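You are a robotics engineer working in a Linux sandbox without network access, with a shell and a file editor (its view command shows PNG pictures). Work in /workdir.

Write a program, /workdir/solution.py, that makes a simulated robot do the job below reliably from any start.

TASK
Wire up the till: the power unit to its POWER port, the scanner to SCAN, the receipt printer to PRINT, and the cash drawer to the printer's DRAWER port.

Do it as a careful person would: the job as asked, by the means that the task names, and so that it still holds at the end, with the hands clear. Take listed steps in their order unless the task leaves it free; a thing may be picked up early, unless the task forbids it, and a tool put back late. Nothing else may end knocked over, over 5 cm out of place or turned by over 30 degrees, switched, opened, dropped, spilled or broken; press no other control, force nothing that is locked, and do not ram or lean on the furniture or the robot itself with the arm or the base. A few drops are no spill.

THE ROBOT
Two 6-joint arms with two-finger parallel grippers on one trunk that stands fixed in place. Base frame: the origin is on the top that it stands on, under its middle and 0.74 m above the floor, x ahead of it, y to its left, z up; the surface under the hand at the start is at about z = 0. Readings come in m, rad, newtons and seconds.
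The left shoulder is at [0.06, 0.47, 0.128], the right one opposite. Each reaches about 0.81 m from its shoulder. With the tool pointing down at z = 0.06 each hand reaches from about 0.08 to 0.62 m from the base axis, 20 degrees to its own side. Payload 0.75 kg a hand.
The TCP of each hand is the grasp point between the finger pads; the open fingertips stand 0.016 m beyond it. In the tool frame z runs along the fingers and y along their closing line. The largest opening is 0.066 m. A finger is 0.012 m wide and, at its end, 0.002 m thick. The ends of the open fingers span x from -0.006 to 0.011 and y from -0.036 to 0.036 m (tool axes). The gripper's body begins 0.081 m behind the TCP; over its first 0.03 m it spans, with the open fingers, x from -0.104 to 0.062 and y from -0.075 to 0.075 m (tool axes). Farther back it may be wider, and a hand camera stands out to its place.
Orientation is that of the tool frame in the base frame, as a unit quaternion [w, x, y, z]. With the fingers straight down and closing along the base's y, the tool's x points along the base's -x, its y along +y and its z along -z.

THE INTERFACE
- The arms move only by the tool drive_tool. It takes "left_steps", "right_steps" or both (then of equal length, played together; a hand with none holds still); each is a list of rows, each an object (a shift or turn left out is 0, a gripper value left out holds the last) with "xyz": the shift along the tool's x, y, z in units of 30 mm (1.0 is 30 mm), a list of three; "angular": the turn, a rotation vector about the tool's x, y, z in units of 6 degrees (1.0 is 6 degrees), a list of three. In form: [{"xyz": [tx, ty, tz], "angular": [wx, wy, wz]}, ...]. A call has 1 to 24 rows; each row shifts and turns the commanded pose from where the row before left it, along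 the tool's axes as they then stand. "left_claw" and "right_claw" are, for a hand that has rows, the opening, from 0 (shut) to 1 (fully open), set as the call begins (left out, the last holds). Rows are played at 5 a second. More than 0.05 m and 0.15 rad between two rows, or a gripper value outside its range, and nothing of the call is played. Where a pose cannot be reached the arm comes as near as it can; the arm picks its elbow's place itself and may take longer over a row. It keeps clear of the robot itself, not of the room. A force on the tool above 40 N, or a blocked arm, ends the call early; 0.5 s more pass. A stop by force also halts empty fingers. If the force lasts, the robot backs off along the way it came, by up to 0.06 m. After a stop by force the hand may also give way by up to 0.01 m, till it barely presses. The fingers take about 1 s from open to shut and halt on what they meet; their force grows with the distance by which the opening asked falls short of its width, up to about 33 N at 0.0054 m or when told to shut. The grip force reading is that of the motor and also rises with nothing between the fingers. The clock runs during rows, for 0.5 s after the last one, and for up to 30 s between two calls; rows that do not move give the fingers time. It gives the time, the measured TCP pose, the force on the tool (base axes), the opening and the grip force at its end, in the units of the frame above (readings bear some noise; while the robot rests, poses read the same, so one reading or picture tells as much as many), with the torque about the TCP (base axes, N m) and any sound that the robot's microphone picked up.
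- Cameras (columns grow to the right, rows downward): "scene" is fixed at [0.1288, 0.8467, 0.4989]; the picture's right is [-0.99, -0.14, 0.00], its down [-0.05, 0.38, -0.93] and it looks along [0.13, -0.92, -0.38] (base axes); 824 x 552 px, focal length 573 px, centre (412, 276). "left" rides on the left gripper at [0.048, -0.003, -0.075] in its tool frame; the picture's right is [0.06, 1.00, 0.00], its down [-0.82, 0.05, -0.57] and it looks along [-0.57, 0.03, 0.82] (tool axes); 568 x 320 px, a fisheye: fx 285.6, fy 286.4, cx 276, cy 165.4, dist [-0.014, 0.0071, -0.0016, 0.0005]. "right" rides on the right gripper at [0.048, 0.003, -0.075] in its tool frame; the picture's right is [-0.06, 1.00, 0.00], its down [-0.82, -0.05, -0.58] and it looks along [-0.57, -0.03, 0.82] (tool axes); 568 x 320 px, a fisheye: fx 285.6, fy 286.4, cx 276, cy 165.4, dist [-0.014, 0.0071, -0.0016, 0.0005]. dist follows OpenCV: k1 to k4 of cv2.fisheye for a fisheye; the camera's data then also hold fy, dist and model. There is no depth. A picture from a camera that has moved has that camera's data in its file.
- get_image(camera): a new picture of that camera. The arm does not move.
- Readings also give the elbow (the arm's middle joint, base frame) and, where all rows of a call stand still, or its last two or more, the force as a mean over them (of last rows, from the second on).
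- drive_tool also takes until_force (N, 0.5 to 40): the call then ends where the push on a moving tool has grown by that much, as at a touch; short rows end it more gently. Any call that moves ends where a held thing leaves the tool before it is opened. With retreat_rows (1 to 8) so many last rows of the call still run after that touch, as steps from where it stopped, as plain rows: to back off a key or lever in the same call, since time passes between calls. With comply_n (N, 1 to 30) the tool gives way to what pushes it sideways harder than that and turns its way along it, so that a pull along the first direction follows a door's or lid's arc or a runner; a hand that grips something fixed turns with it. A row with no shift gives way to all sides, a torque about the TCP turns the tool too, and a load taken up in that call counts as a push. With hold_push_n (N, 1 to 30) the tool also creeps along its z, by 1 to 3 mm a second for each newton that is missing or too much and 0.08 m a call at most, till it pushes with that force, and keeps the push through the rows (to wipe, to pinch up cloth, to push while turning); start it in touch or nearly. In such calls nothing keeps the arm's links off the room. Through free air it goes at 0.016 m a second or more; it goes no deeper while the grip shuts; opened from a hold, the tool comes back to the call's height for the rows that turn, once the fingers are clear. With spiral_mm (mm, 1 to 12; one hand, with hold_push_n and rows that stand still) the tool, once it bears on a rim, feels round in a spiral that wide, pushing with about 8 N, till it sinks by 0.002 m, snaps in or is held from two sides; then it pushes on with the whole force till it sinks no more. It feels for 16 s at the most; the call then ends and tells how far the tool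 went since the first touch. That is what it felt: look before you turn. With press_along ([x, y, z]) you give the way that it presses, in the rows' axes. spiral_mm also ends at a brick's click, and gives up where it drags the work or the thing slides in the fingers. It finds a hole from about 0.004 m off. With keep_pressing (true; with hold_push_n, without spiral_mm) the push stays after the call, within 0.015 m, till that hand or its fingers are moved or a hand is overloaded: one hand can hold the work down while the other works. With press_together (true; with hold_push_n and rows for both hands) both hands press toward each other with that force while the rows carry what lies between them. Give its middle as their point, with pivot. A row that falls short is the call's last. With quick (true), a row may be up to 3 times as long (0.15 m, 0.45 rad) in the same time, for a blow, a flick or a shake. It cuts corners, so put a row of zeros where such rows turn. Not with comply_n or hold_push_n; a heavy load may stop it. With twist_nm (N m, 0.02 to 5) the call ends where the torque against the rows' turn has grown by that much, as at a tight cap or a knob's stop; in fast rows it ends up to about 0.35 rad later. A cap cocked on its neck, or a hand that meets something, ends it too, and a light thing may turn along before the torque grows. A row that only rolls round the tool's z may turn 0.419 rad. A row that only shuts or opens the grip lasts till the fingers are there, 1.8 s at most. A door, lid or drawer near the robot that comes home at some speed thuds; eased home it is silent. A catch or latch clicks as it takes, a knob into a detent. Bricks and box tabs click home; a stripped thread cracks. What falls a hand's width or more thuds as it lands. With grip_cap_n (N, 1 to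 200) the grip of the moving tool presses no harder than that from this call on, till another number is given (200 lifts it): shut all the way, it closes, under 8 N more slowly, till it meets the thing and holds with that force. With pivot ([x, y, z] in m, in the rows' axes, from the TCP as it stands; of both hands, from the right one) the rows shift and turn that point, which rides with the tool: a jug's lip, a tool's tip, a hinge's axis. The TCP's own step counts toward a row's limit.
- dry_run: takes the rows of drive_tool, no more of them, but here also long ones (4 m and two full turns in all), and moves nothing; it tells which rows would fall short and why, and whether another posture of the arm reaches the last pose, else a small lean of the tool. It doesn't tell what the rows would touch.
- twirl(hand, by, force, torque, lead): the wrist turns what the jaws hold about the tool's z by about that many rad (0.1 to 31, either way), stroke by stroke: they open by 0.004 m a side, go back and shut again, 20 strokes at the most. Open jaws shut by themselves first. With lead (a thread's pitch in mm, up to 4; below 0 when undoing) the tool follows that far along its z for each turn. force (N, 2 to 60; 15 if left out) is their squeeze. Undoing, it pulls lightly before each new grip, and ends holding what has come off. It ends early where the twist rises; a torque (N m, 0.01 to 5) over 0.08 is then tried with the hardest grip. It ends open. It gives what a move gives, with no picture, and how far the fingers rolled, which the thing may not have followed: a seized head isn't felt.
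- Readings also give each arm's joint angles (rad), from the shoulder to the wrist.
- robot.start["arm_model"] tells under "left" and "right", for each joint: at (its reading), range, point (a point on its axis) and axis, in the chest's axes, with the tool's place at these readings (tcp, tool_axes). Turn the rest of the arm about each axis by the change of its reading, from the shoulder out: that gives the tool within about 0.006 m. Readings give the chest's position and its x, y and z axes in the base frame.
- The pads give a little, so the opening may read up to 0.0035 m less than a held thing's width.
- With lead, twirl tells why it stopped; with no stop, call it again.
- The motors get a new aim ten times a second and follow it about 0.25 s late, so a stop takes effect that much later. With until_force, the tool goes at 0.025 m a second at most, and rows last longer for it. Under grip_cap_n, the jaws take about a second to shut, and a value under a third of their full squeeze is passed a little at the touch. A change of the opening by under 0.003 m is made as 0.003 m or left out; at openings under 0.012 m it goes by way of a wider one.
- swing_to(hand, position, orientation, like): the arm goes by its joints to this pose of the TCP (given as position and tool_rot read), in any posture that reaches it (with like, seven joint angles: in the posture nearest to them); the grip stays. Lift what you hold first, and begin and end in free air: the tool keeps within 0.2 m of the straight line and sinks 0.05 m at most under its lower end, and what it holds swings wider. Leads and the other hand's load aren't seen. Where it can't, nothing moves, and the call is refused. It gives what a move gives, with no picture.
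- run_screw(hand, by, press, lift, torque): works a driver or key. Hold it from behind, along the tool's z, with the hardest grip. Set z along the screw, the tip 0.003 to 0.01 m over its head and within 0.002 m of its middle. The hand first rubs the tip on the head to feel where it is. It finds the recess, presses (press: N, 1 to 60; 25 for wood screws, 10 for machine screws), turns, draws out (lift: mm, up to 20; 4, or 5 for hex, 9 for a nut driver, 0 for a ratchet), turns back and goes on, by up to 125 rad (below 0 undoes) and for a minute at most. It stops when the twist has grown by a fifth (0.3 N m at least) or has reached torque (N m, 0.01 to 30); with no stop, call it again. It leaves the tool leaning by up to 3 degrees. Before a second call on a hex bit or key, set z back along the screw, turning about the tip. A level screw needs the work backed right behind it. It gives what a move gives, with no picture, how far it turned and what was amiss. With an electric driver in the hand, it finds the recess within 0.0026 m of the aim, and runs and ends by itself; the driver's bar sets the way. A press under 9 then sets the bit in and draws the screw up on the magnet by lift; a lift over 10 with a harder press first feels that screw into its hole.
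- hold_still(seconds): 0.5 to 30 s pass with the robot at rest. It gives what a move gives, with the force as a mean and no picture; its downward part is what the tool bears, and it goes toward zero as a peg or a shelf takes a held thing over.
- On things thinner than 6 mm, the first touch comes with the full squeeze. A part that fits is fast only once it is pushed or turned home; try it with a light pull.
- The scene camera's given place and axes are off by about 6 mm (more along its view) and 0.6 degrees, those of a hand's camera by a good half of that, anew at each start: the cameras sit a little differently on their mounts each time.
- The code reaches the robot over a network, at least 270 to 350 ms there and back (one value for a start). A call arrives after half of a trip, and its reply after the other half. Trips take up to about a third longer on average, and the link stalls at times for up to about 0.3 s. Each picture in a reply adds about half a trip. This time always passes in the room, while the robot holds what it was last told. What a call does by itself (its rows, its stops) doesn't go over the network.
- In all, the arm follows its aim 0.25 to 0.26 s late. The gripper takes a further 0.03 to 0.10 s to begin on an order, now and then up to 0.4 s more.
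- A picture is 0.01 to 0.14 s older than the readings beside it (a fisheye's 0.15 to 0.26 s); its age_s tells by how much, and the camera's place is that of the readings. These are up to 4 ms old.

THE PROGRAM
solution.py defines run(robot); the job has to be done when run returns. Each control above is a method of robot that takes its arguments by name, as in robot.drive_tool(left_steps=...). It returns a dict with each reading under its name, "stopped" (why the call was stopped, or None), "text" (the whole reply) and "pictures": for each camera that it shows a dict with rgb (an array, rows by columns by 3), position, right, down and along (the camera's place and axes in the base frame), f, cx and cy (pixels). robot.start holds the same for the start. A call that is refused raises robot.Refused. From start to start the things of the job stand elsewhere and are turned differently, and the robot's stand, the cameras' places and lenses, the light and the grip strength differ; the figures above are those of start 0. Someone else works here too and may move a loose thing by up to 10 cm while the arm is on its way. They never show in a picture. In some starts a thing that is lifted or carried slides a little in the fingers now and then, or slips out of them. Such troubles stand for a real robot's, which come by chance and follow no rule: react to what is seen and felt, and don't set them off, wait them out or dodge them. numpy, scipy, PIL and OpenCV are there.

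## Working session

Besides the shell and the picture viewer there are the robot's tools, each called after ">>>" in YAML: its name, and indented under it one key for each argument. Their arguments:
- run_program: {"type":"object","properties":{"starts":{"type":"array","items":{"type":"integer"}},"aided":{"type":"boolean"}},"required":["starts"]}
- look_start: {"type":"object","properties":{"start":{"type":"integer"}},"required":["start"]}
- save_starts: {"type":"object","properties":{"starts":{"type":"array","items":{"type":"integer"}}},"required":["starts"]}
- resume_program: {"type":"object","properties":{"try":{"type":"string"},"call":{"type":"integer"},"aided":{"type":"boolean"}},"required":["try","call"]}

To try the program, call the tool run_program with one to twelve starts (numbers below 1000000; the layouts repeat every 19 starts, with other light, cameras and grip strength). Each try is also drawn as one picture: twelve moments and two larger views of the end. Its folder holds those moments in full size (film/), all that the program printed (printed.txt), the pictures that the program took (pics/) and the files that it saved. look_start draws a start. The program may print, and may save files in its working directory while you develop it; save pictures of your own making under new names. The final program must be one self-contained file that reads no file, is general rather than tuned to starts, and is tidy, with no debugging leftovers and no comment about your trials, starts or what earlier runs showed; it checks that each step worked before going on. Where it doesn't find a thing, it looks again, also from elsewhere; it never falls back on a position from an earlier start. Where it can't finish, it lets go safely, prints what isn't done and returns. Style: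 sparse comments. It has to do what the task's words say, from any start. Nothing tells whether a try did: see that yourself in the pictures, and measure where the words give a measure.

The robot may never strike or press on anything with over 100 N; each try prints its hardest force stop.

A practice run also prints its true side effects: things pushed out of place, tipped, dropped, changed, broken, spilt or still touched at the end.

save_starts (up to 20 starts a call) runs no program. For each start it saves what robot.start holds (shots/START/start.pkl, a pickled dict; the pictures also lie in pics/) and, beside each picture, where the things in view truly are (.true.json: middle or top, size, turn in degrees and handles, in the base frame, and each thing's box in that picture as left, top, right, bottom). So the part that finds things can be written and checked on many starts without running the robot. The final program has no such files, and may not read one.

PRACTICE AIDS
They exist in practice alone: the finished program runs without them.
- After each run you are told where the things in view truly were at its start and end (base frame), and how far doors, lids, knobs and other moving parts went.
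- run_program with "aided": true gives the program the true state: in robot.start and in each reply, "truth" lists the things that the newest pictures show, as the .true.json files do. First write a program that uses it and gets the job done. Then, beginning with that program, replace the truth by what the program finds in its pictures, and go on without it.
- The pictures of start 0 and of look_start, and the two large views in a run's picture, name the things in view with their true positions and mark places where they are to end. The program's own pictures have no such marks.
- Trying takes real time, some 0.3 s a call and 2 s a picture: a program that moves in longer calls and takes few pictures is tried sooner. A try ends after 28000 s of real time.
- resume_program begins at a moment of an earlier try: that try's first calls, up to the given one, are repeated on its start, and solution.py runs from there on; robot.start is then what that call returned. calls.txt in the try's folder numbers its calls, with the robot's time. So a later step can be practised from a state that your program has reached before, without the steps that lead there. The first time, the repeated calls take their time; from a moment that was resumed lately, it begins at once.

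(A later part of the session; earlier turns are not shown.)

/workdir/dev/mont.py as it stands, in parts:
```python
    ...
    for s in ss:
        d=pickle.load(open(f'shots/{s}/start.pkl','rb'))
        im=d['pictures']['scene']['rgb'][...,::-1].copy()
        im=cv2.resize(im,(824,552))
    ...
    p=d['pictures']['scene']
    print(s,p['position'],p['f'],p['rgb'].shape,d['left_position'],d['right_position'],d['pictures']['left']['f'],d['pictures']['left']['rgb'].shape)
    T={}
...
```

View /workdir/view/m0.jpg

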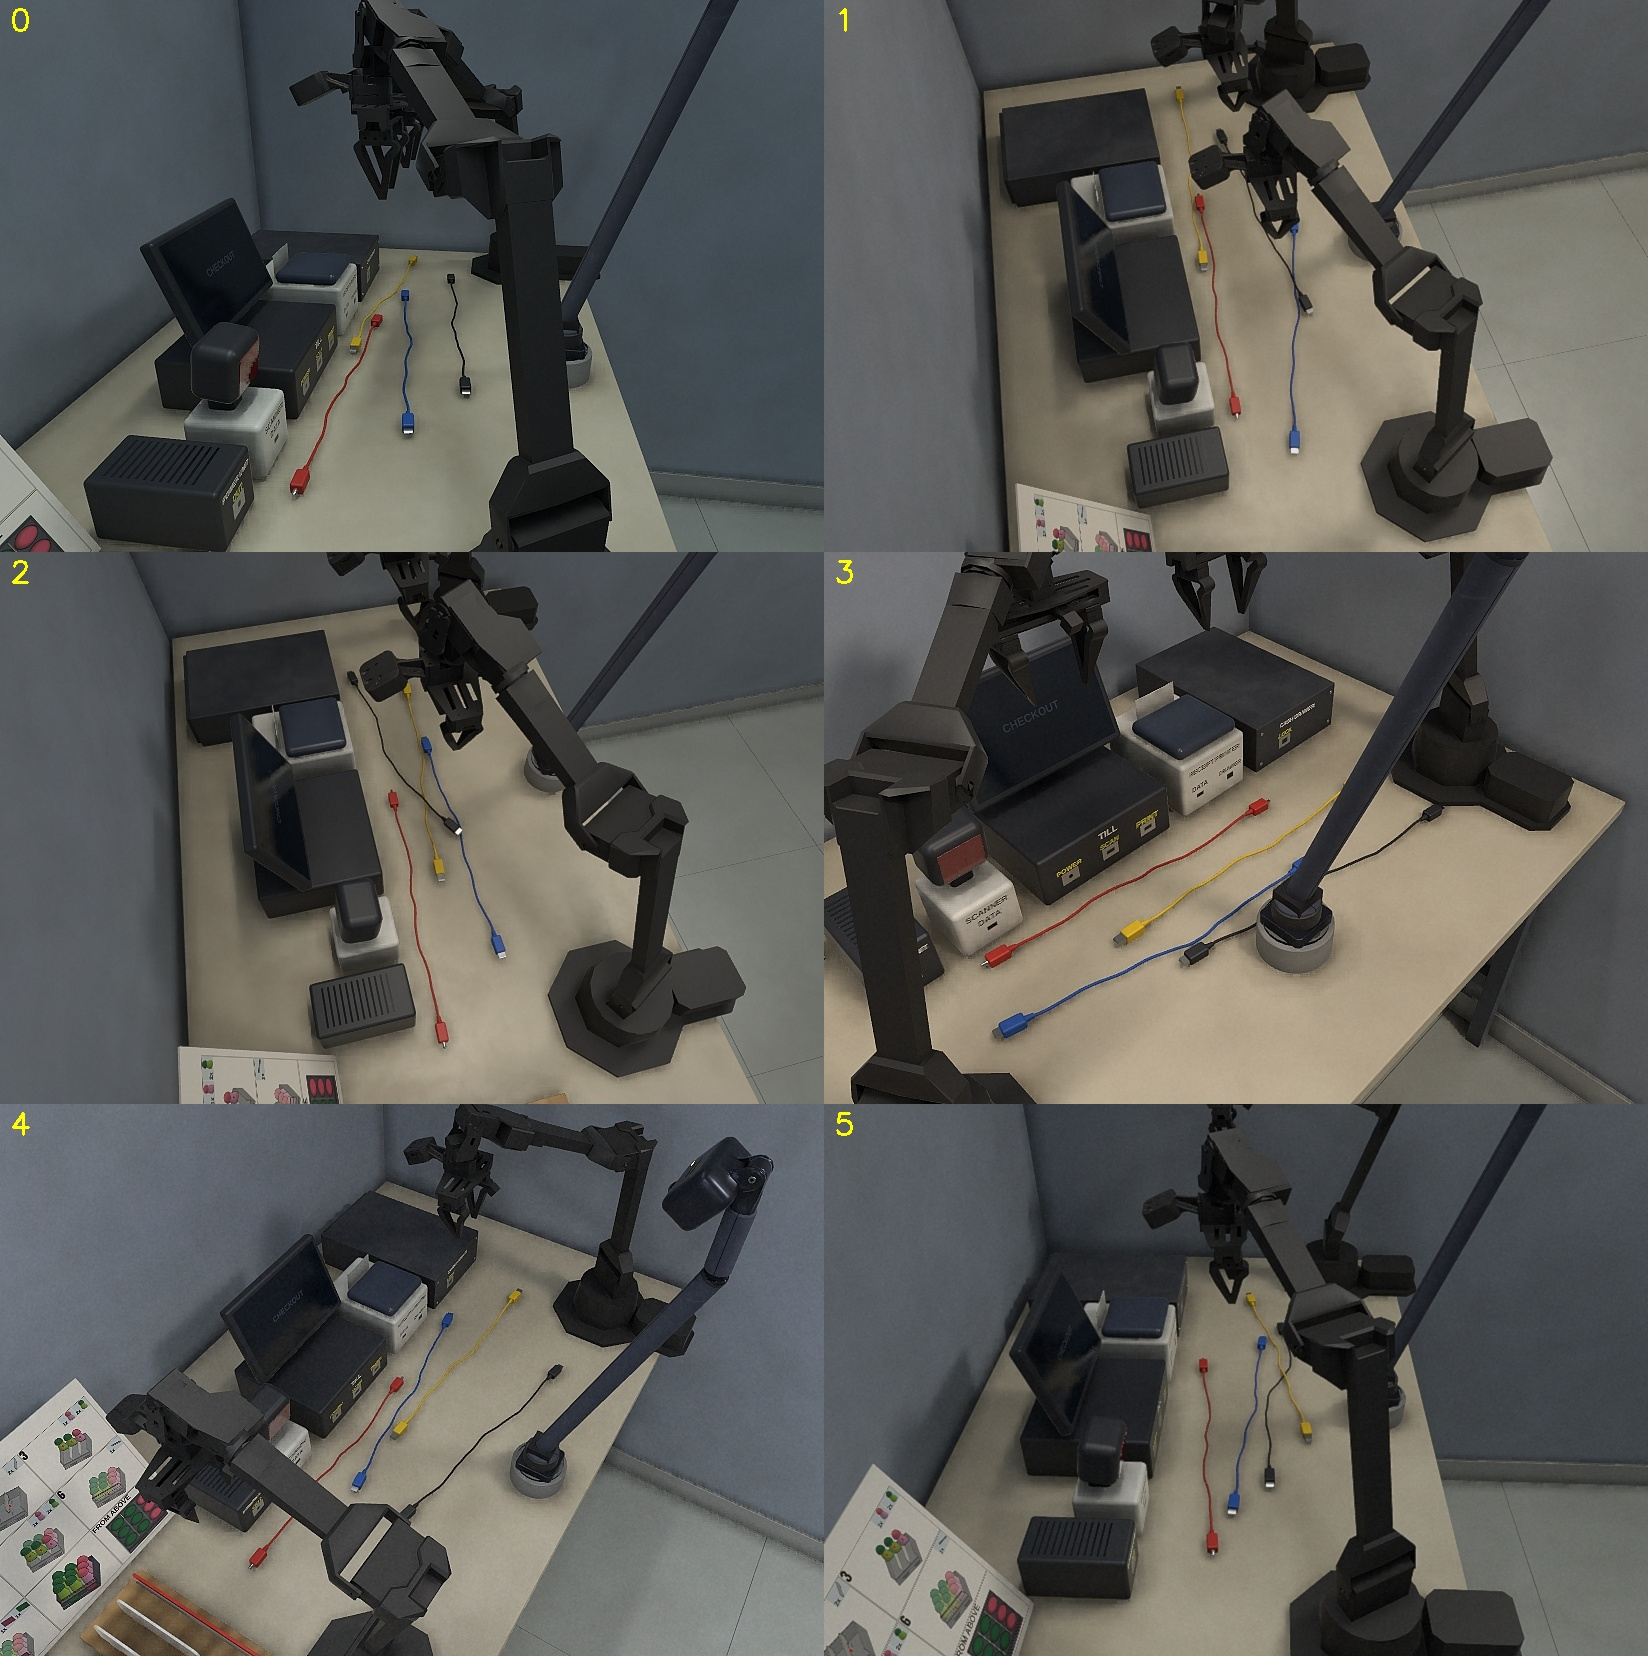

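View /workdir/view/m1.jpg

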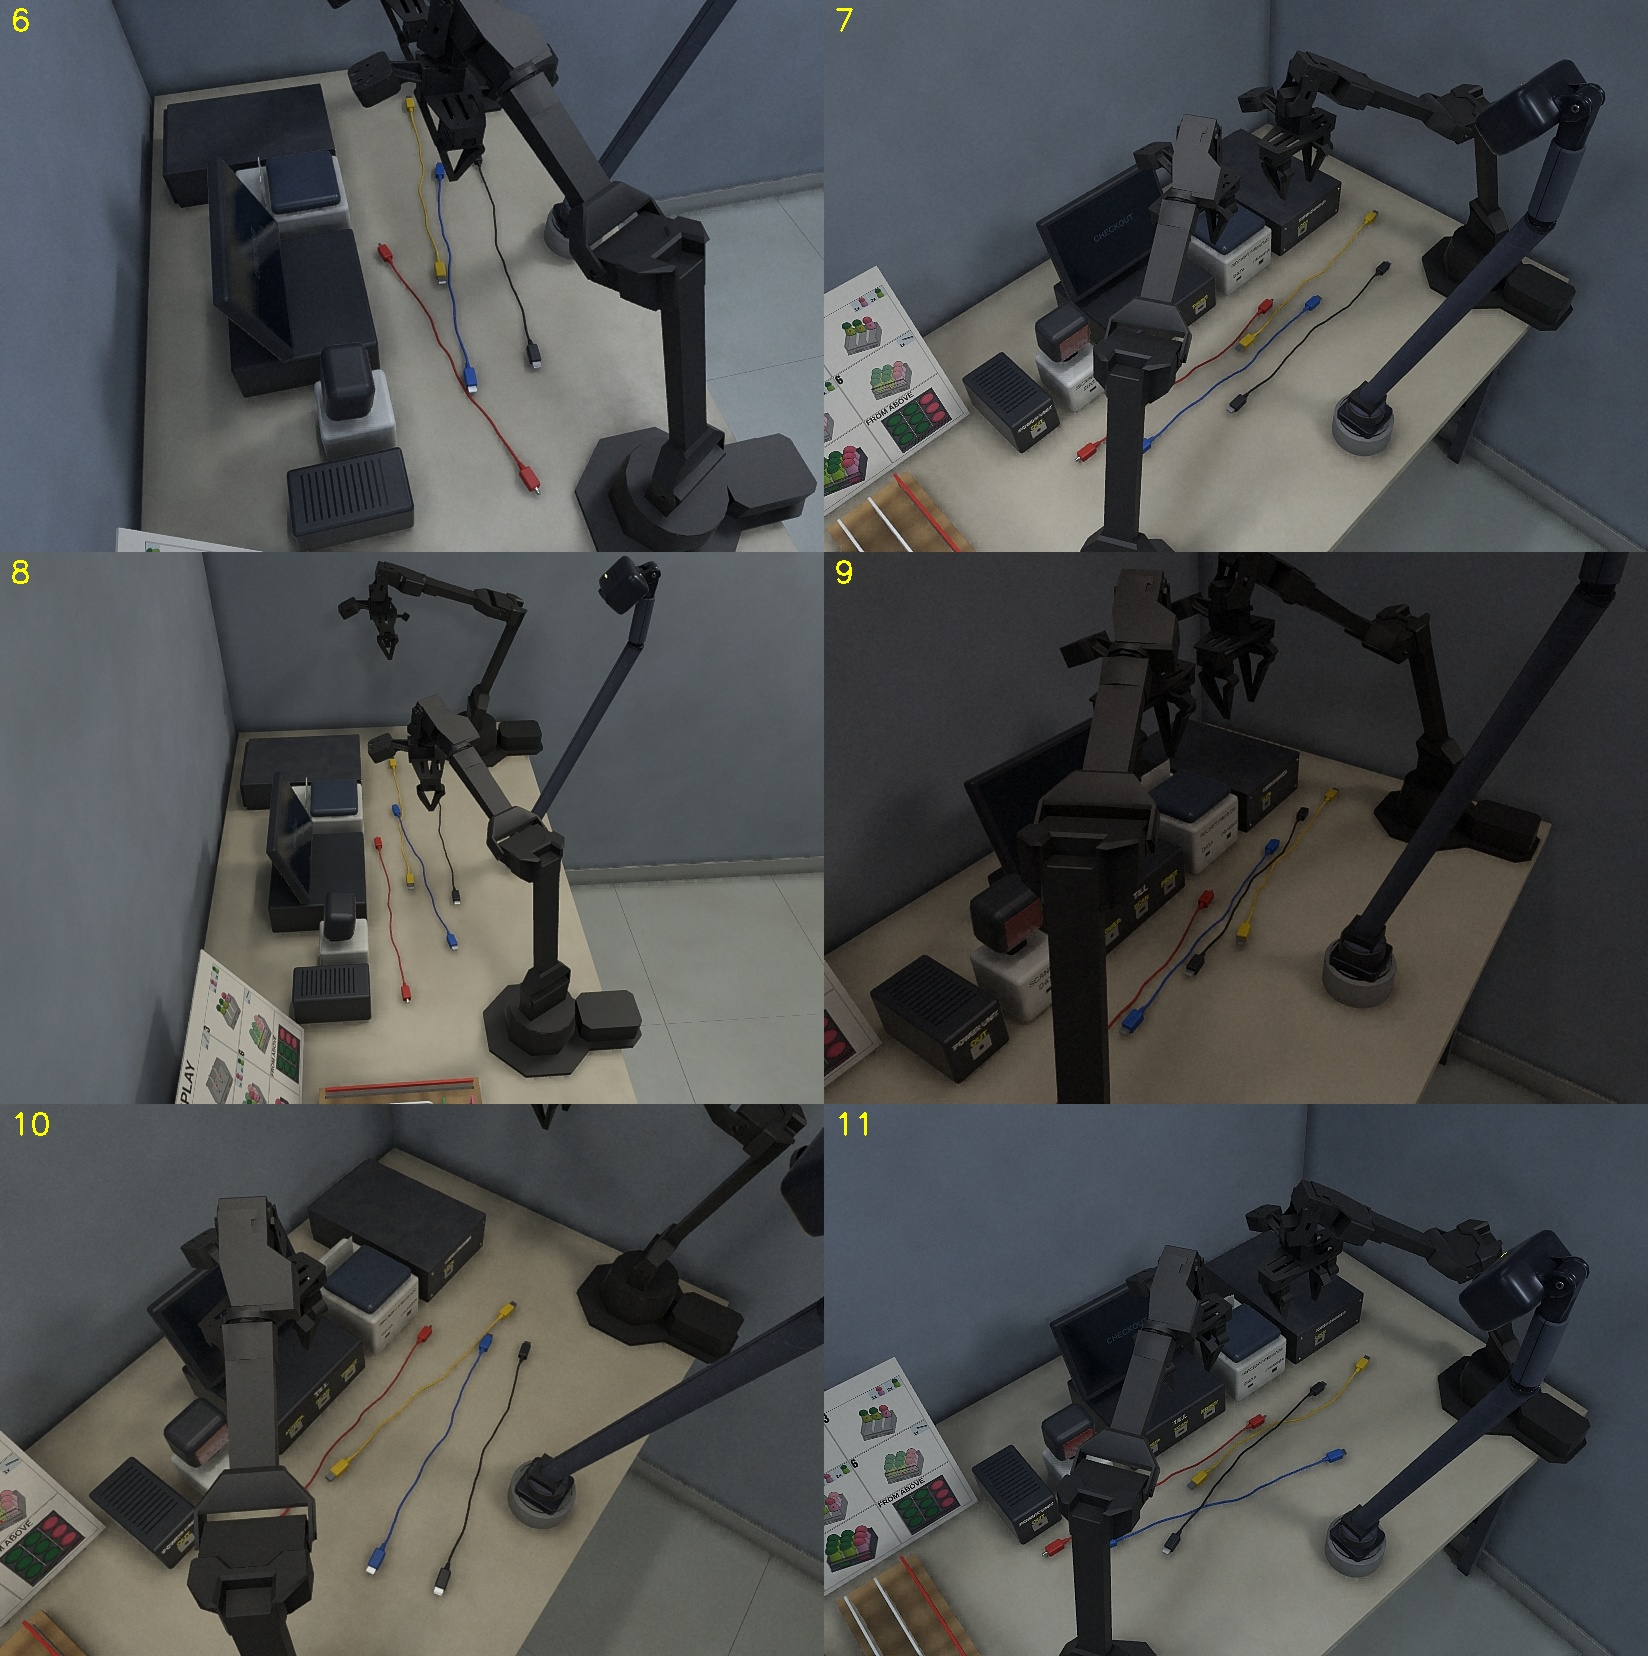

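View /workdir/view/m2.jpg

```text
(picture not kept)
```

```bash
cd /workdir; cat > dev/top.py <<'E'
import pickle, cv2, numpy as np, sys
def top(p,z=0,res=0.001):
    xs=np.arange(0.75,-0.05,-res); ys=np.arange(0.6,-0.6,-res)
    X,Y=np.meshgrid(xs,ys,indexing='ij')
    P=np.stack([X,Y,np.full_like(X,z)],-1)-p['position']
    d=P@p['along']
    u=p['cx']+p['f']*(P@p['right'])/d; v=p['cy']+p['f']*(P@p['down'])/d
    return cv2.remap(p['rgb'][...,::-1],u.astype('f4'),v.astype('f4'),cv2.INTER_CUBIC)
def front(p,x,res=0.0008):
    zs=np.arange(0.2,-0.02,-res); ys=np.arange(0.55,-0.55,-res)
    Z,Y=np.meshgrid(zs,ys,indexing='ij')
    P=np.stack([np.full_like(Z,x),Y,Z],-1)-p['position']
    d=P@p['along']
    u=p['cx']+p['f']*(P@p['right'])/d; v=p['cy']+p['f']*(P@p['down'])/d
    im=cv2.remap(p['rgb'][...,::-1],u.astype('f4'),v.astype('f4'),cv2.INTER_CUBIC)
    for y in np.arange(0.5,-0.55,-0.1):
        c=int((0.55-y)/res); cv2.line(im,(c,0),(c,15),(0,255,255)); cv2.putText(im,f'{y:.1f}',(c,28),0,0.4,(0,255,255))
    for z in np.arange(0,0.2,0.05):
        r=int((0.2-z)/res); cv2.line(im,(0,r),(im.shape[1],r),(0,128,0))
    return im
ims=[front(pickle.load(open(f'shots/{s}/start.pkl','rb'))['pictures']['scene'],0.40) for s in (3,4,7,11)]
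cv2.imwrite('view/a.jpg',np.vstack(ims))
E
python3 dev/top.py
```

```text
(no output)
```

View /workdir/view/a.jpg

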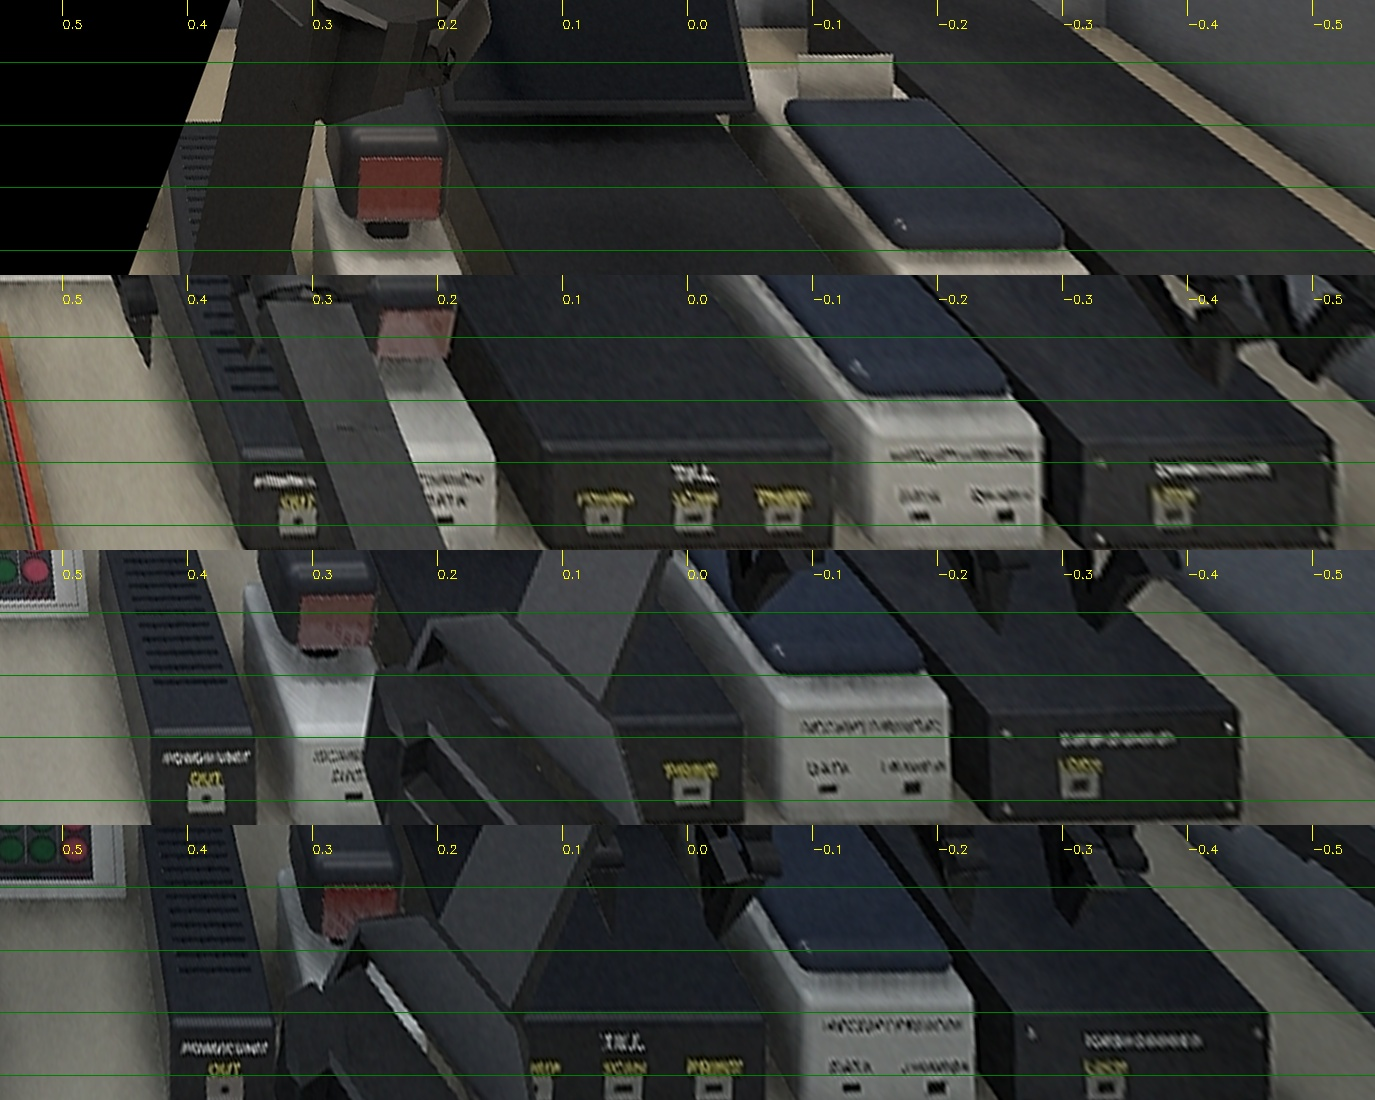

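```bash
cd /workdir; cat > dev/top.py <<'E'
import pickle, cv2, numpy as np, sys
def top(p,z=0,res=0.002):
    xs=np.arange(0.55,0.0,-res); ys=np.arange(0.6,-0.6,-res)
    X,Y=np.meshgrid(xs,ys,indexing='ij')
    P=np.stack([X,Y,np.full_like(X,z)],-1)-p['position']
    d=P@p['along']
    u=p['cx']+p['f']*(P@p['right'])/d; v=p['cy']+p['f']*(P@p['down'])/d
    im=cv2.remap(p['rgb'][...,::-1],u.astype('f4'),v.astype('f4'),cv2.INTER_CUBIC)
    for x in (0.3,0.4):
        r=int((0.55-x)/res); cv2.line(im,(0,r),(im.shape[1],r),(0,128,0))
    for y in (0.4,0,-0.4):
        c=int((0.6-y)/res); cv2.line(im,(c,0),(c,40),(0,255,255))
    return im
ims=[]
for s in (0,2,3,4,5,7,9,10,11,13,15,18):
    im=top(pickle.load(open(f'shots/{s}/start.pkl','rb'))['pictures']['scene']); cv2.putText(im,str(s),(10,260),0,1,(0,255,255),2); ims.append(im)
cv2.imwrite('view/a.jpg',np.vstack([np.hstack(ims[i:i+3]) for i in range(0,12,3)]))
E
python3 dev/top.py
```

```text
(no output)
```

View /workdir/view/a.jpg

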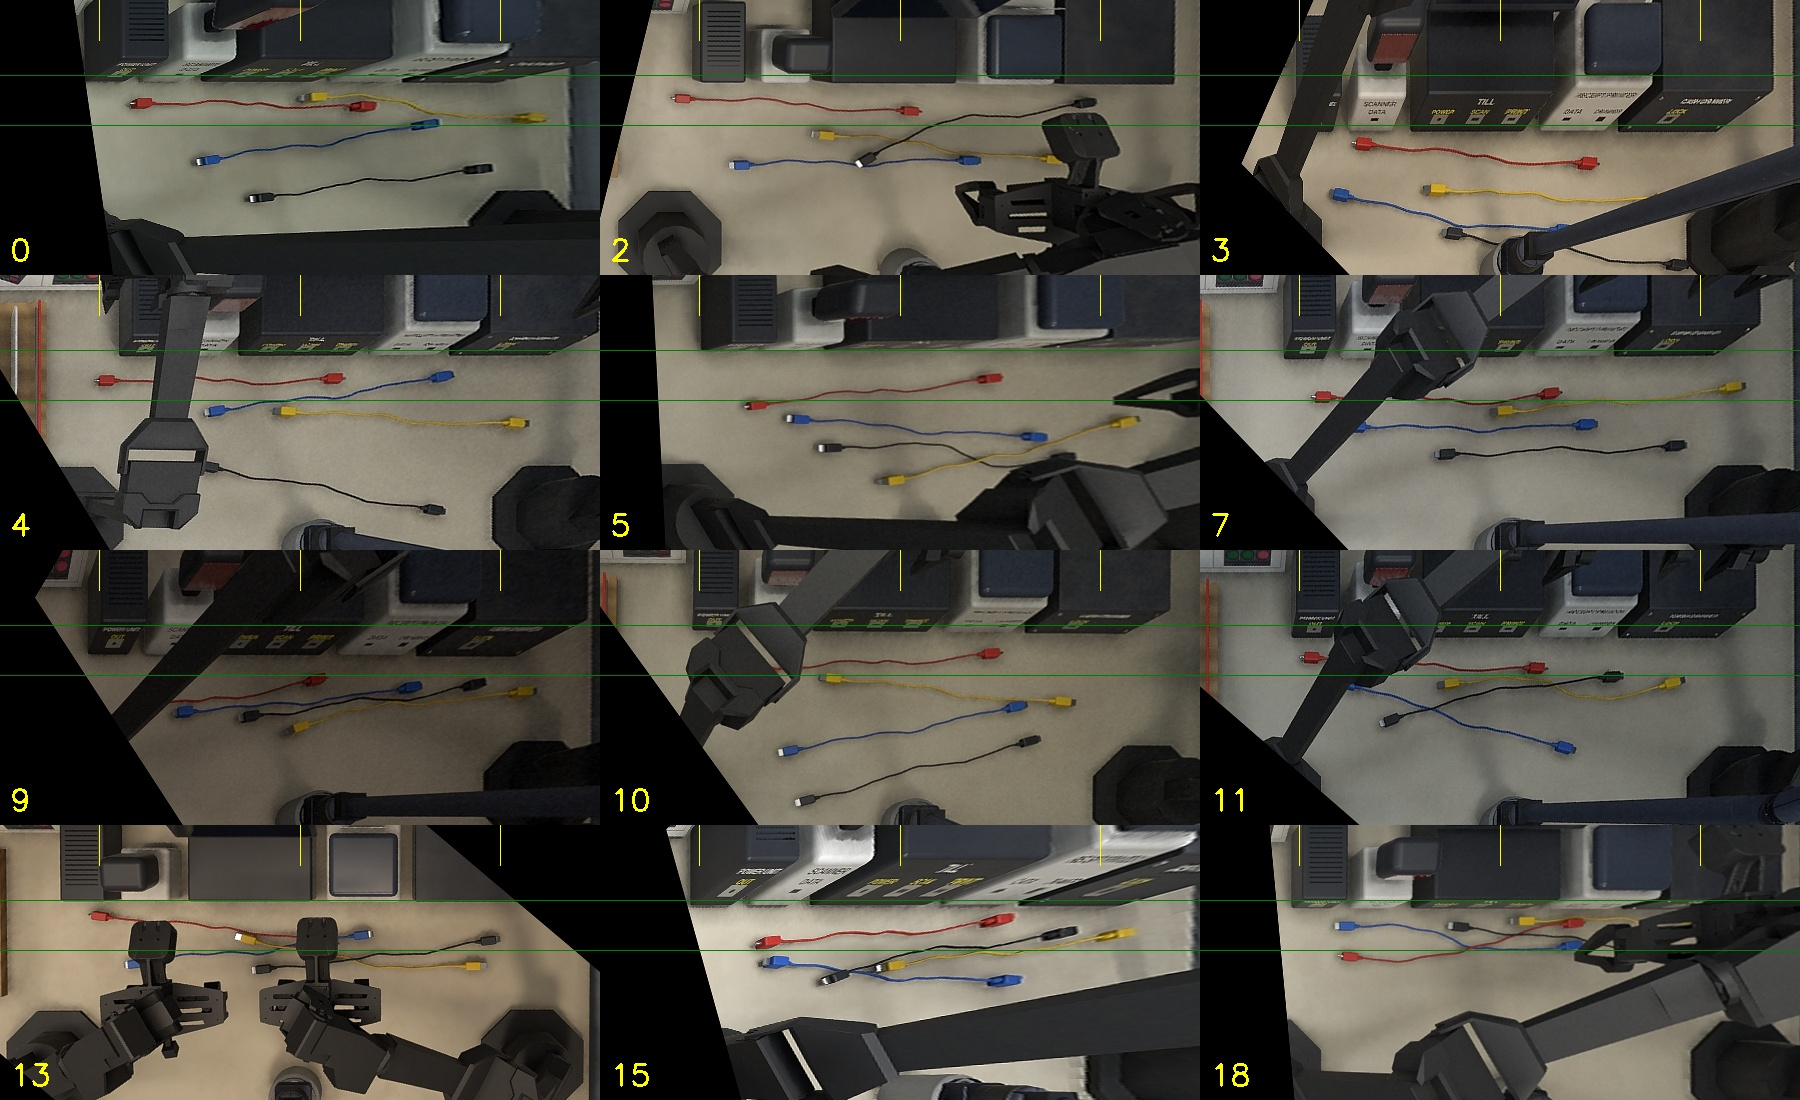

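```bash
cd /workdir; cat > solution.py <<'E'
import numpy as np, pickle, os, sys, time
from scipy.spatial.transform import Rotation as Rot
LOG=[]
def pose(r,h):
    q=r[h+'_tool_rot']; return np.array(r[h+'_position']), Rot.from_quat([q[1],q[2],q[3],q[0]]).as_matrix()
def toolR(yaw,tilt):
    return Rot.from_euler('z',yaw,degrees=True).as_matrix()@Rot.from_euler('y',-tilt,degrees=True).as_matrix()@np.diag([-1.,1,-1])
def rows(p0,R0,p1,R1,step=0.03,ang=0.12):
    rv=Rot.from_matrix(R0.T@R1).as_rotvec()
    n=int(max(1,np.ceil(np.linalg.norm(p1-p0)/step),np.ceil(np.linalg.norm(rv)/ang)))
    out=[];R=R0
    for i in range(n):
        out.append({'xyz':list(R.T@(p1-p0)/n/0.03),'angular':list(rv/n/np.radians(6))})
        R=R@Rot.from_rotvec(rv/n).as_matrix()
    return out
def run(robot):
    print(os.getcwd(),os.listdir('.'),sys.path)
    print([a for a in dir(robot) if not a.startswith('__')])
    st=robot.start
    print(st.keys())
    cmd={h:pose(st,h) for h in('left','right')}
    def go(h,p,R,**k):
        p=np.array(p,float)
        r=robot.drive_tool(**{h+'_steps':rows(*cmd[h],p,R)},**k)
        cmd[h]=(p,R)
        q,Q=pose(r,h)
        print(h,p,'err',np.round(q-p,4),np.round(Rot.from_matrix(Q@R.T).as_rotvec(degrees=True),2),r['stopped'],r[h+'_ft_force'],r['time'],list(r['pictures']) if r.get('pictures') else None)
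        return r
    def snap(c):
        r=robot.get_image(camera=c); LOG.append(r); return r
    r=go('left',[0.26,0.33,0.2],toolR(0,30)); print(r['text'])
    r=snap('left'); print(r['text'], r.keys())
    r=go('right',[0.26,-0.3,0.2],toolR(0,30)); snap('right')
    for y in (0.36,0.24,0.1,0.0):
        go('left',[0.32,y,0.06],toolR(0,35)); snap('left')
    go('left',[0.26,0.3,0.2],toolR(0,30))
    for y in (-0.35,-0.18,-0.05):
        go('right',[0.32,y,0.06],toolR(0,35)); snap('right')
    go('right',[0.26,-0.3,0.2],toolR(0,30))
    go('left',[0.338,0.315,0.12],toolR(90,30)); snap('left')
    go('left',[0.338,0.315,0.05],toolR(90,30)); snap('left')
    go('left',[0.224,0.18,0.05],toolR(81,30)); snap('left')
    go('left',[0.224,0.18,0.05],toolR(0,30)); snap('left')
    go('left',[0.338,0.335,0.05],toolR(0,0)); snap('left')
    go('left',[0.26,0.3,0.2],toolR(0,30))
    go('right',[0.309,-0.481,0.12],toolR(-85,30)); snap('right')
    go('right',[0.309,-0.481,0.05],toolR(-85,30)); snap('right')
    go('right',[0.206,-0.372,0.05],toolR(-97,30)); snap('right')
    r=robot.hold_still(seconds=1);print(r['text'])
    r=robot.dry_run(right_steps=[{'xyz':[0,20,0]}]);print(r['text'],r.keys())
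    pickle.dump(LOG,open('log.pkl','wb'))
E
```

```text
(no output)
```

>>> run_program:
  starts: [0]
  aided: true

```text
start 0: the program ran to its end; ended at 56 s after 39 calls; force stops 1, the hardest at 44 N; side effects: none; picture: runs/003_start0/film.png
truly, at the start (base frame, m): red lead middle [0.338, 0.09, 0.003]; red plug middle [0.338, 0.315, 0.008], turned 0.0 degrees; red plug middle [0.332, -0.134, 0.008], turned 176.0 degrees; yellow lead middle [0.334, -0.257, 0.003]; yellow plug middle [0.35, -0.033, 0.008], turned 3.0 degrees; yellow plug middle [0.309, -0.481, 0.008], turned 175.0 degrees; blue lead middle [0.259, -0.041, 0.003]; blue plug middle [0.224, 0.18, 0.008], turned 9.0 degrees; blue plug middle [0.295, -0.262, 0.008], turned -171.0 degrees; black lead middle [0.178, -0.15, 0.003]; black plug middle [0.15, 0.072, 0.008], turned 7.0 degrees; black plug middle [0.206, -0.372, 0.008], turned -173.0 degrees
truly, at the end (base frame, m): red lead middle [0.338, 0.09, 0.003]; red plug middle [0.338, 0.315, 0.008], turned 0.0 degrees; red plug middle [0.332, -0.134, 0.008], turned 176.0 degrees; yellow lead middle [0.334, -0.257, 0.003]; yellow plug middle [0.35, -0.033, 0.008], turned 3.0 degrees; blue lead middle [0.259, -0.041, 0.003]; blue plug middle [0.224, 0.18, 0.008], turned 9.0 degrees; blue plug middle [0.295, -0.262, 0.008], turned -171.0 degrees; black lead middle [0.178, -0.15, 0.003]; black plug middle [0.15, 0.072, 0.008], turned 7.0 degrees; black plug middle [0.206, -0.372, 0.008], turned -173.0 degrees; front fence middle [0.338, 0.594, 0.029], turned 0.0 degrees; lane divider middle [0.368, 0.642, 0.038], turned -90.0 degrees; fittings block middle [0.338, 0.642, 0.01], turned -90.0 degrees
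-3.0, 0.5] 22.9 None
right [ 0.32 -0.05  0.06] err [-0.0118  0.0349  0.0162] [-0.66  6.62 -0.57] None [-2.0, -6.0, 0.1] 25.2 None
right [ 0.26 -0.3   0.2 ] err [0.0032 0.043  0.0259] [-0.05  6.35 -0.25] None [1.3, 2.3, 1.5] 28.6 None
left [0.338 0.315 0.12 ] err [-0.0037 -0.0029 -0.0006] [-0.1   0.66 -0.91] None [-3.4, 2.6, -0.9] 32.2 None
left [0.338 0.315 0.05 ] err [ 0.0013 -0.0076  0.0619] [-1.42 -3.09  1.19] stopped in row 3 (left hand): the force on the tool passed its limit at 44 N (the readings are from after the stop); the commanded pose is now the measured one [0.3, -0.1, 1.2] 34.1 None
left [0.224 0.18  0.05 ] err [ 0.0051 -0.0052  0.0605] [-0.98 -2.98  0.96] None [-1.9, 4.6, -0.2] 36.6 None
left [0.224 0.18  0.05 ] err [ 0.0035 -0.0112  0.0586] [-1.08 -2.88  1.37] None [0.3, -4.1, -0.5] 40.4 None
left [0.338 0.335 0.05 ] err [-0.001  -0.0084  0.0615] [-1.6  -2.98  0.92] None [-4.3, 1.5, -0.8] 43.2 None
left [0.26 0.3  0.2 ] err [-0.0065 -0.0032  0.0514] [-0.93 -2.16  0.82] None [0.6, -0.1, -1.3] 45.7 None
right [ 0.309 -0.481  0.12 ] err [-0.0053  0.0448  0.0213] [0.3  6.52 0.48] None [-0.1, -0.3, 1.2] 49.1 None
right [ 0.309 -0.481  0.05 ] err [-0.0123  0.0444  0.0243] [ 0.59  6.36 -0.48] None [0.4, 0.1, 1.9] 51.0 None
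right [ 0.206 -0.372  0.05 ] err [-0.0122  0.0387  0.0324] [ 0.03  6.42 -0.1 ] None [-1.5, -3.2, -1.0] 53.3 None
time: 55.6
left_position: [0.2538, 0.2968, 0.2541]
left_tool_rot: [0.281, -0.01, 0.96, -0.007]
left_ft_force: [0.5, -0.4, -1.1]
left_mean force: [0.88, -0.03, -1.32]
left_moment: [0.0, 0.02, -0.06]
left_finger_gap: 0.0661
left_finger_force: 0.0
left_joint angles: [1.103, -0.557, 0.0, 2.1, -0.511, 1.342, 1.176]
left_elbow: [0.0109, 0.5659, 0.414]
right_position: [0.1934, -0.3326, 0.0824]
right_tool_rot: [0.134, 0.713, 0.648, -0.234]
right_ft_force: [-1.2, -2.7, 0.3]
right_mean force: [-1.54, -2.94, -0.51]
right_moment: [0.05, -0.01, 0.08]
right_finger_gap: 0.0661
right_finger_force: 0.0
right_joint angles: [0.96, -0.045, 0.0, 2.248, -0.154, 1.464, 2.681]
right_elbow: [0.086, -0.433, 0.4299]
chest position: [0.0001, -0.0, 0.128]
chest axes: [[1.0, 0.0, 0.0], [0.0, 1.0, 0.0], [0.0, 0.0, 1.0]]
hardest press of base, trunk or arm so far: 41 N
stops so far: 2, the hardest at 44 N
right hand would fall short: row 1 (row 1: joint 2 at its end (1 is at the shoulder); short by 0.19 m and 0.0 rad; no clear posture reaches the last pose from here) dict_keys(['stopped', 'text', 'right hand would fall short', 'truth', 'pictures'])
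```

```bash
cd /workdir; ls runs/003_start0 runs/003_start0/pics; head -c 5000 runs/003_start0/printed.txt; cat runs/003_start0/calls.txt | cut -c1-200 | head -12
```

```text
runs/003_start0:
calls.txt
film
film.png
log.pkl
pics
printed.txt
solution.py

runs/003_start0/pics:
000_left.json
000_left.png
000_right.json
000_right.png
000_scene.json
000_scene.png
002_left.json
002_left.png
005_right.json
005_right.png
007_left.json
007_left.png
009_left.json
009_left.png
012_left.json
012_left.png
014_left.json
014_left.png
018_right.json
018_right.png
020_right.json
020_right.png
023_right.json
023_right.png
027_left.json
027_left.png
029_left.json
029_left.png
031_left.json
031_left.png
034_left.json
034_left.png
036_left.json
036_left.png
040_right.json
040_right.png
043_right.json
043_right.png
045_right.json
045_right.png
['Refused', '_answer', '_n', 'start']
dict_keys(['stopped', 'text', 'time', 'left_position', 'left_tool_rot', 'left_ft_force', 'left_moment', 'left_finger_gap', 'left_finger_force', 'left_joint angles', 'left_elbow', 'right_position', 'right_tool_rot', 'right_ft_force', 'right_moment', 'right_finger_gap', 'right_finger_force', 'right_joint angles', 'right_elbow', 'chest position', 'chest axes', 'truth', 'pictures', 'arm_model'])
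left [0.26 0.33 0.2 ] err [-0.0011 -0.0022  0.0006] [-0.41  0.57 -0.23] None [1.9, -3.2, 1.2] 2.5 None
time: 2.5
left_position: [0.2589, 0.3278, 0.2006]
left_tool_rot: [0.254, 0.001, 0.967, -0.004]
left_ft_force: [1.9, -3.2, 1.2]
left_moment: [0.0, 0.06, 0.03]
left_finger_gap: 0.0661
left_finger_force: 0.1
left_joint angles: [0.948, -0.618, 0.0, 2.297, -0.44, 1.175, 1.058]
left_elbow: [-0.0129, 0.5719, 0.4069]
right_position: [0.2675, -0.1092, 0.3362]
right_tool_rot: [-0.005, -0.003, 1.0, -0.009]
right_ft_force: [1.1, 2.2, 0.3]
right_moment: [0.0, 0.09, 0.0]
right_finger_gap: 0.0661
right_finger_force: 0.1
right_joint angles: [1.049, 0.347, 0.0, 0.714, 0.0, 2.1, 1.042]
right_elbow: [0.139, -0.3331, 0.39]
left joints allow a turn about the tool's z of: [4.014, -1.92]
chest position: [0.0001, -0.0, 0.128]
chest axes: [[1.0, 0.0, 0.0], [0.0, 1.0, 0.0], [0.0, 0.0, 1.0]]
taken dict_keys(['stopped', 'text', 'taken', 'truth', 'pictures'])
right [ 0.26 -0.3   0.2 ] err [0.0013 0.037  0.0209] [-0.75  6.93 -0.32] stopped in row 8 (right hand): the arm was blocked (upper arm on something outside); the commanded pose is now the measured one [-1.4, -0.3, -2.9] 5.5 None
left [0.32 0.36 0.06] err [-0.0007 -0.0075  0.0038] [-0.69  0.09 -0.1 ] None [-0.6, -0.6, 2.8] 8.2 None
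left [0.32 0.24 0.06] err [-0.0026  0.001   0.0017] [ 0.14  0.45 -0.44] None [-1.5, 3.5, 0.0] 10.3 None
left [0.32 0.1  0.06] err [-0.0028  0.      0.0004] [0.11 0.34 0.03] None [-1.4, 4.5, -0.3] 12.6 None
left [0.32 0.   0.06] err [-0.0023  0.0005  0.0016] [0.33 0.31 0.1 ] None [-1.4, 5.7, -0.1] 14.7 None
left [0.26 0.3  0.2 ] err [ 0.0008 -0.0055 -0.0008] [-0.55  0.09 -0.62] None [0.9, -3.5, 0.8] 18.4 None
right [ 0.32 -0.35  0.06] err [-0.0135  0.0404  0.024 ] [0.11 6.62 0.03] None [0.3, 0.8, 2.2] 20.4 None
right [ 0.32 -0.18  0.06] err [-0.013   0.0342  0.0176] [-0.69  6.62 -0.1 ] None [-0.7, -3.0, 0.5] 22.9 None
right [ 0.32 -0.05  0.06] err [-0.0118  0.0349  0.0162] [-0.66  6.62 -0.57] None [-2.0, -6.0, 0.1] 25.2 None
right [ 0.26 -0.3   0.2 ] err [0.0032 0.043  0.0259] [-0.05  6.35 -0.25] None [1.3, 2.3, 1.5] 28.6 None
left [0.338 0.315 0.12 ] err [-0.0037 -0.0029 -0.0006] [-0.1   0.66 -0.91] None [-3.4, 2.6, -0.9] 32.2 None
left [0.338 0.315 0.05 ] err [ 0.0013 -0.0076  0.0619] [-1.42 -3.09  1.19] stopped in row 3 (left hand): the force on the tool passed its limit at 44 N (the readings are from after the stop); the commanded pose is now the measured one [0.3, -0.1, 1.2] 34.1 None
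left [0.224 0.18  0.05 ] err [ 0.0051 -0.0052  0.0605] [-0.98 -2.98  0.96] None [-1.9, 4.6, -0.2] 36.6 None
left [0.224 0.18  0.05 ] err [ 0.0035 -0.0112  0.0586] [-1.08 -2.88  1.37] None [0.3, -4.1, -0.5] 40.4 None
left [0.338 0.335 0.05 ] err [-0.001  -0.0084  0.0615] [-1.6  -2.98  0.92] None [-4.3, 1.5, -0.8] 43.2 None
left [0.26 0.3  0.2 ] err [-0.0065 -0.0032  0.0514] [-0.93 -2.16  0.82] None [0.6, -0.1, -1.3] 45.7 None
right [ 0.309 -0.481  0.12 ] err [-0.0053  0.0448  0.0213] [0.3  6.52 0.48] None [-0.1, -0.3, 1.2] 49.1 None
right [ 0.309 -0.481  0.05 ] err [-0.0123  0.0444  0.0243] [ 0.59  6.36 -0.48] None [0.4, 0.1, 1.9] 51.0 None
right [ 0.206 -0.372  0.05 ] err [-0.0122  0.0387  0.0324] [ 0.03  6.42 -0.1 ] None [-1.5, -3.2, -1.0] 53.3 None
time: 55.6
left_position: [0.2538, 0.2968, 0.2541]
left_tool_rot: [0.281, -0.01, 0.96, -0.007]
left_ft_force: [0.5, -0.4, -1.1]
left_mean force: [0.88, -0.03, -1.32]
left_moment: [0.0, 0.02, -0.06]
left_finger_gap: 0.0661
left_finger_force: 0.0
left_joint angles: [1.103, -0.557, 0.0, 2.1, -0.511, 1.342, 1.176]
left_elbow: [0.0109, 0.5659, 0.414]
right_position: [0.1934, -0.3326, 0.0824]
right_tool_rot: [0.134, 0.713, 0.648, -0.234]
right_ft_force: [-1.2, -2.7, 0.3]
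right_mean force: [-1.54, -2.94, -0.51]
right_moment: [0.05, -0.01, 0.08]
right_finger_gap: 0.0661
right_finger_force: 0.0
right_joint angles: [0.96, -0.045, 0.0, 2.248, -0.154, 1.464, 2.681]
right_elbow: [0.086, -0.433, 0.4299]
chest position: [0.0001, -0.0, 0.128]
chest axes: [[1.0, 0.0, 0.0], [0.0, 1.0, 0.0], [0.0, 0.0, 1.0]]
hardest press of base, trunk or arm so far: 41 N
stops 1 2.5 s drive_tool
2 2.8 s get_image
3 5.5 s drive_tool
4 5.8 s get_image
5 8.2 s drive_tool
6 8.5 s get_image
7 10.3 s drive_tool
8 10.6 s get_image
9 12.6 s drive_tool
10 12.9 s get_image
11 14.7 s drive_tool
12 15.0 s get_image
```

View /workdir/runs/003_start0/film.png

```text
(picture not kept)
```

```bash
cd /workdir; cat > dev/mm.py <<'E'
import sys, cv2, numpy as np, glob, os
def mont(files,out,cols=3,scale=1.0,flip=True,gain=1.0):
    ims=[]
    for f in files:
        im=cv2.imread(f) if isinstance(f,str) else f
        if flip: im=im[::-1,::-1].copy()
        im=cv2.resize(im,None,fx=scale,fy=scale,interpolation=cv2.INTER_CUBIC if scale>1 else cv2.INTER_AREA)
        if gain!=1: im=(255*(im/255.)**(1/gain)).astype('u1')
        if isinstance(f,str): cv2.putText(im,os.path.basename(f)[:-4],(5,15),0,0.5,(0,255,255),1)
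        ims.append(im)
    while len(ims)%cols: ims.append(ims[0]*0)
    cv2.imwrite(out,np.vstack([np.hstack(ims[i:i+cols]) for i in range(0,len(ims),cols)]),[cv2.IMWRITE_JPEG_QUALITY,92])
if __name__=='__main__':
    d=sys.argv[1]; cols=int(sys.argv[2]); sc=float(sys.argv[3])
    fs=[glob.glob(f'{d}/pics/{int(n):03d}_*.png')[0] for n in sys.argv[4:]]
    mont(fs,'view/a.jpg',cols,sc)
E
python3 dev/mm.py runs/003_start0 3 1 2 5 7 9 12 14 18 20 23 27 31 43
```

```text
(no output)
```

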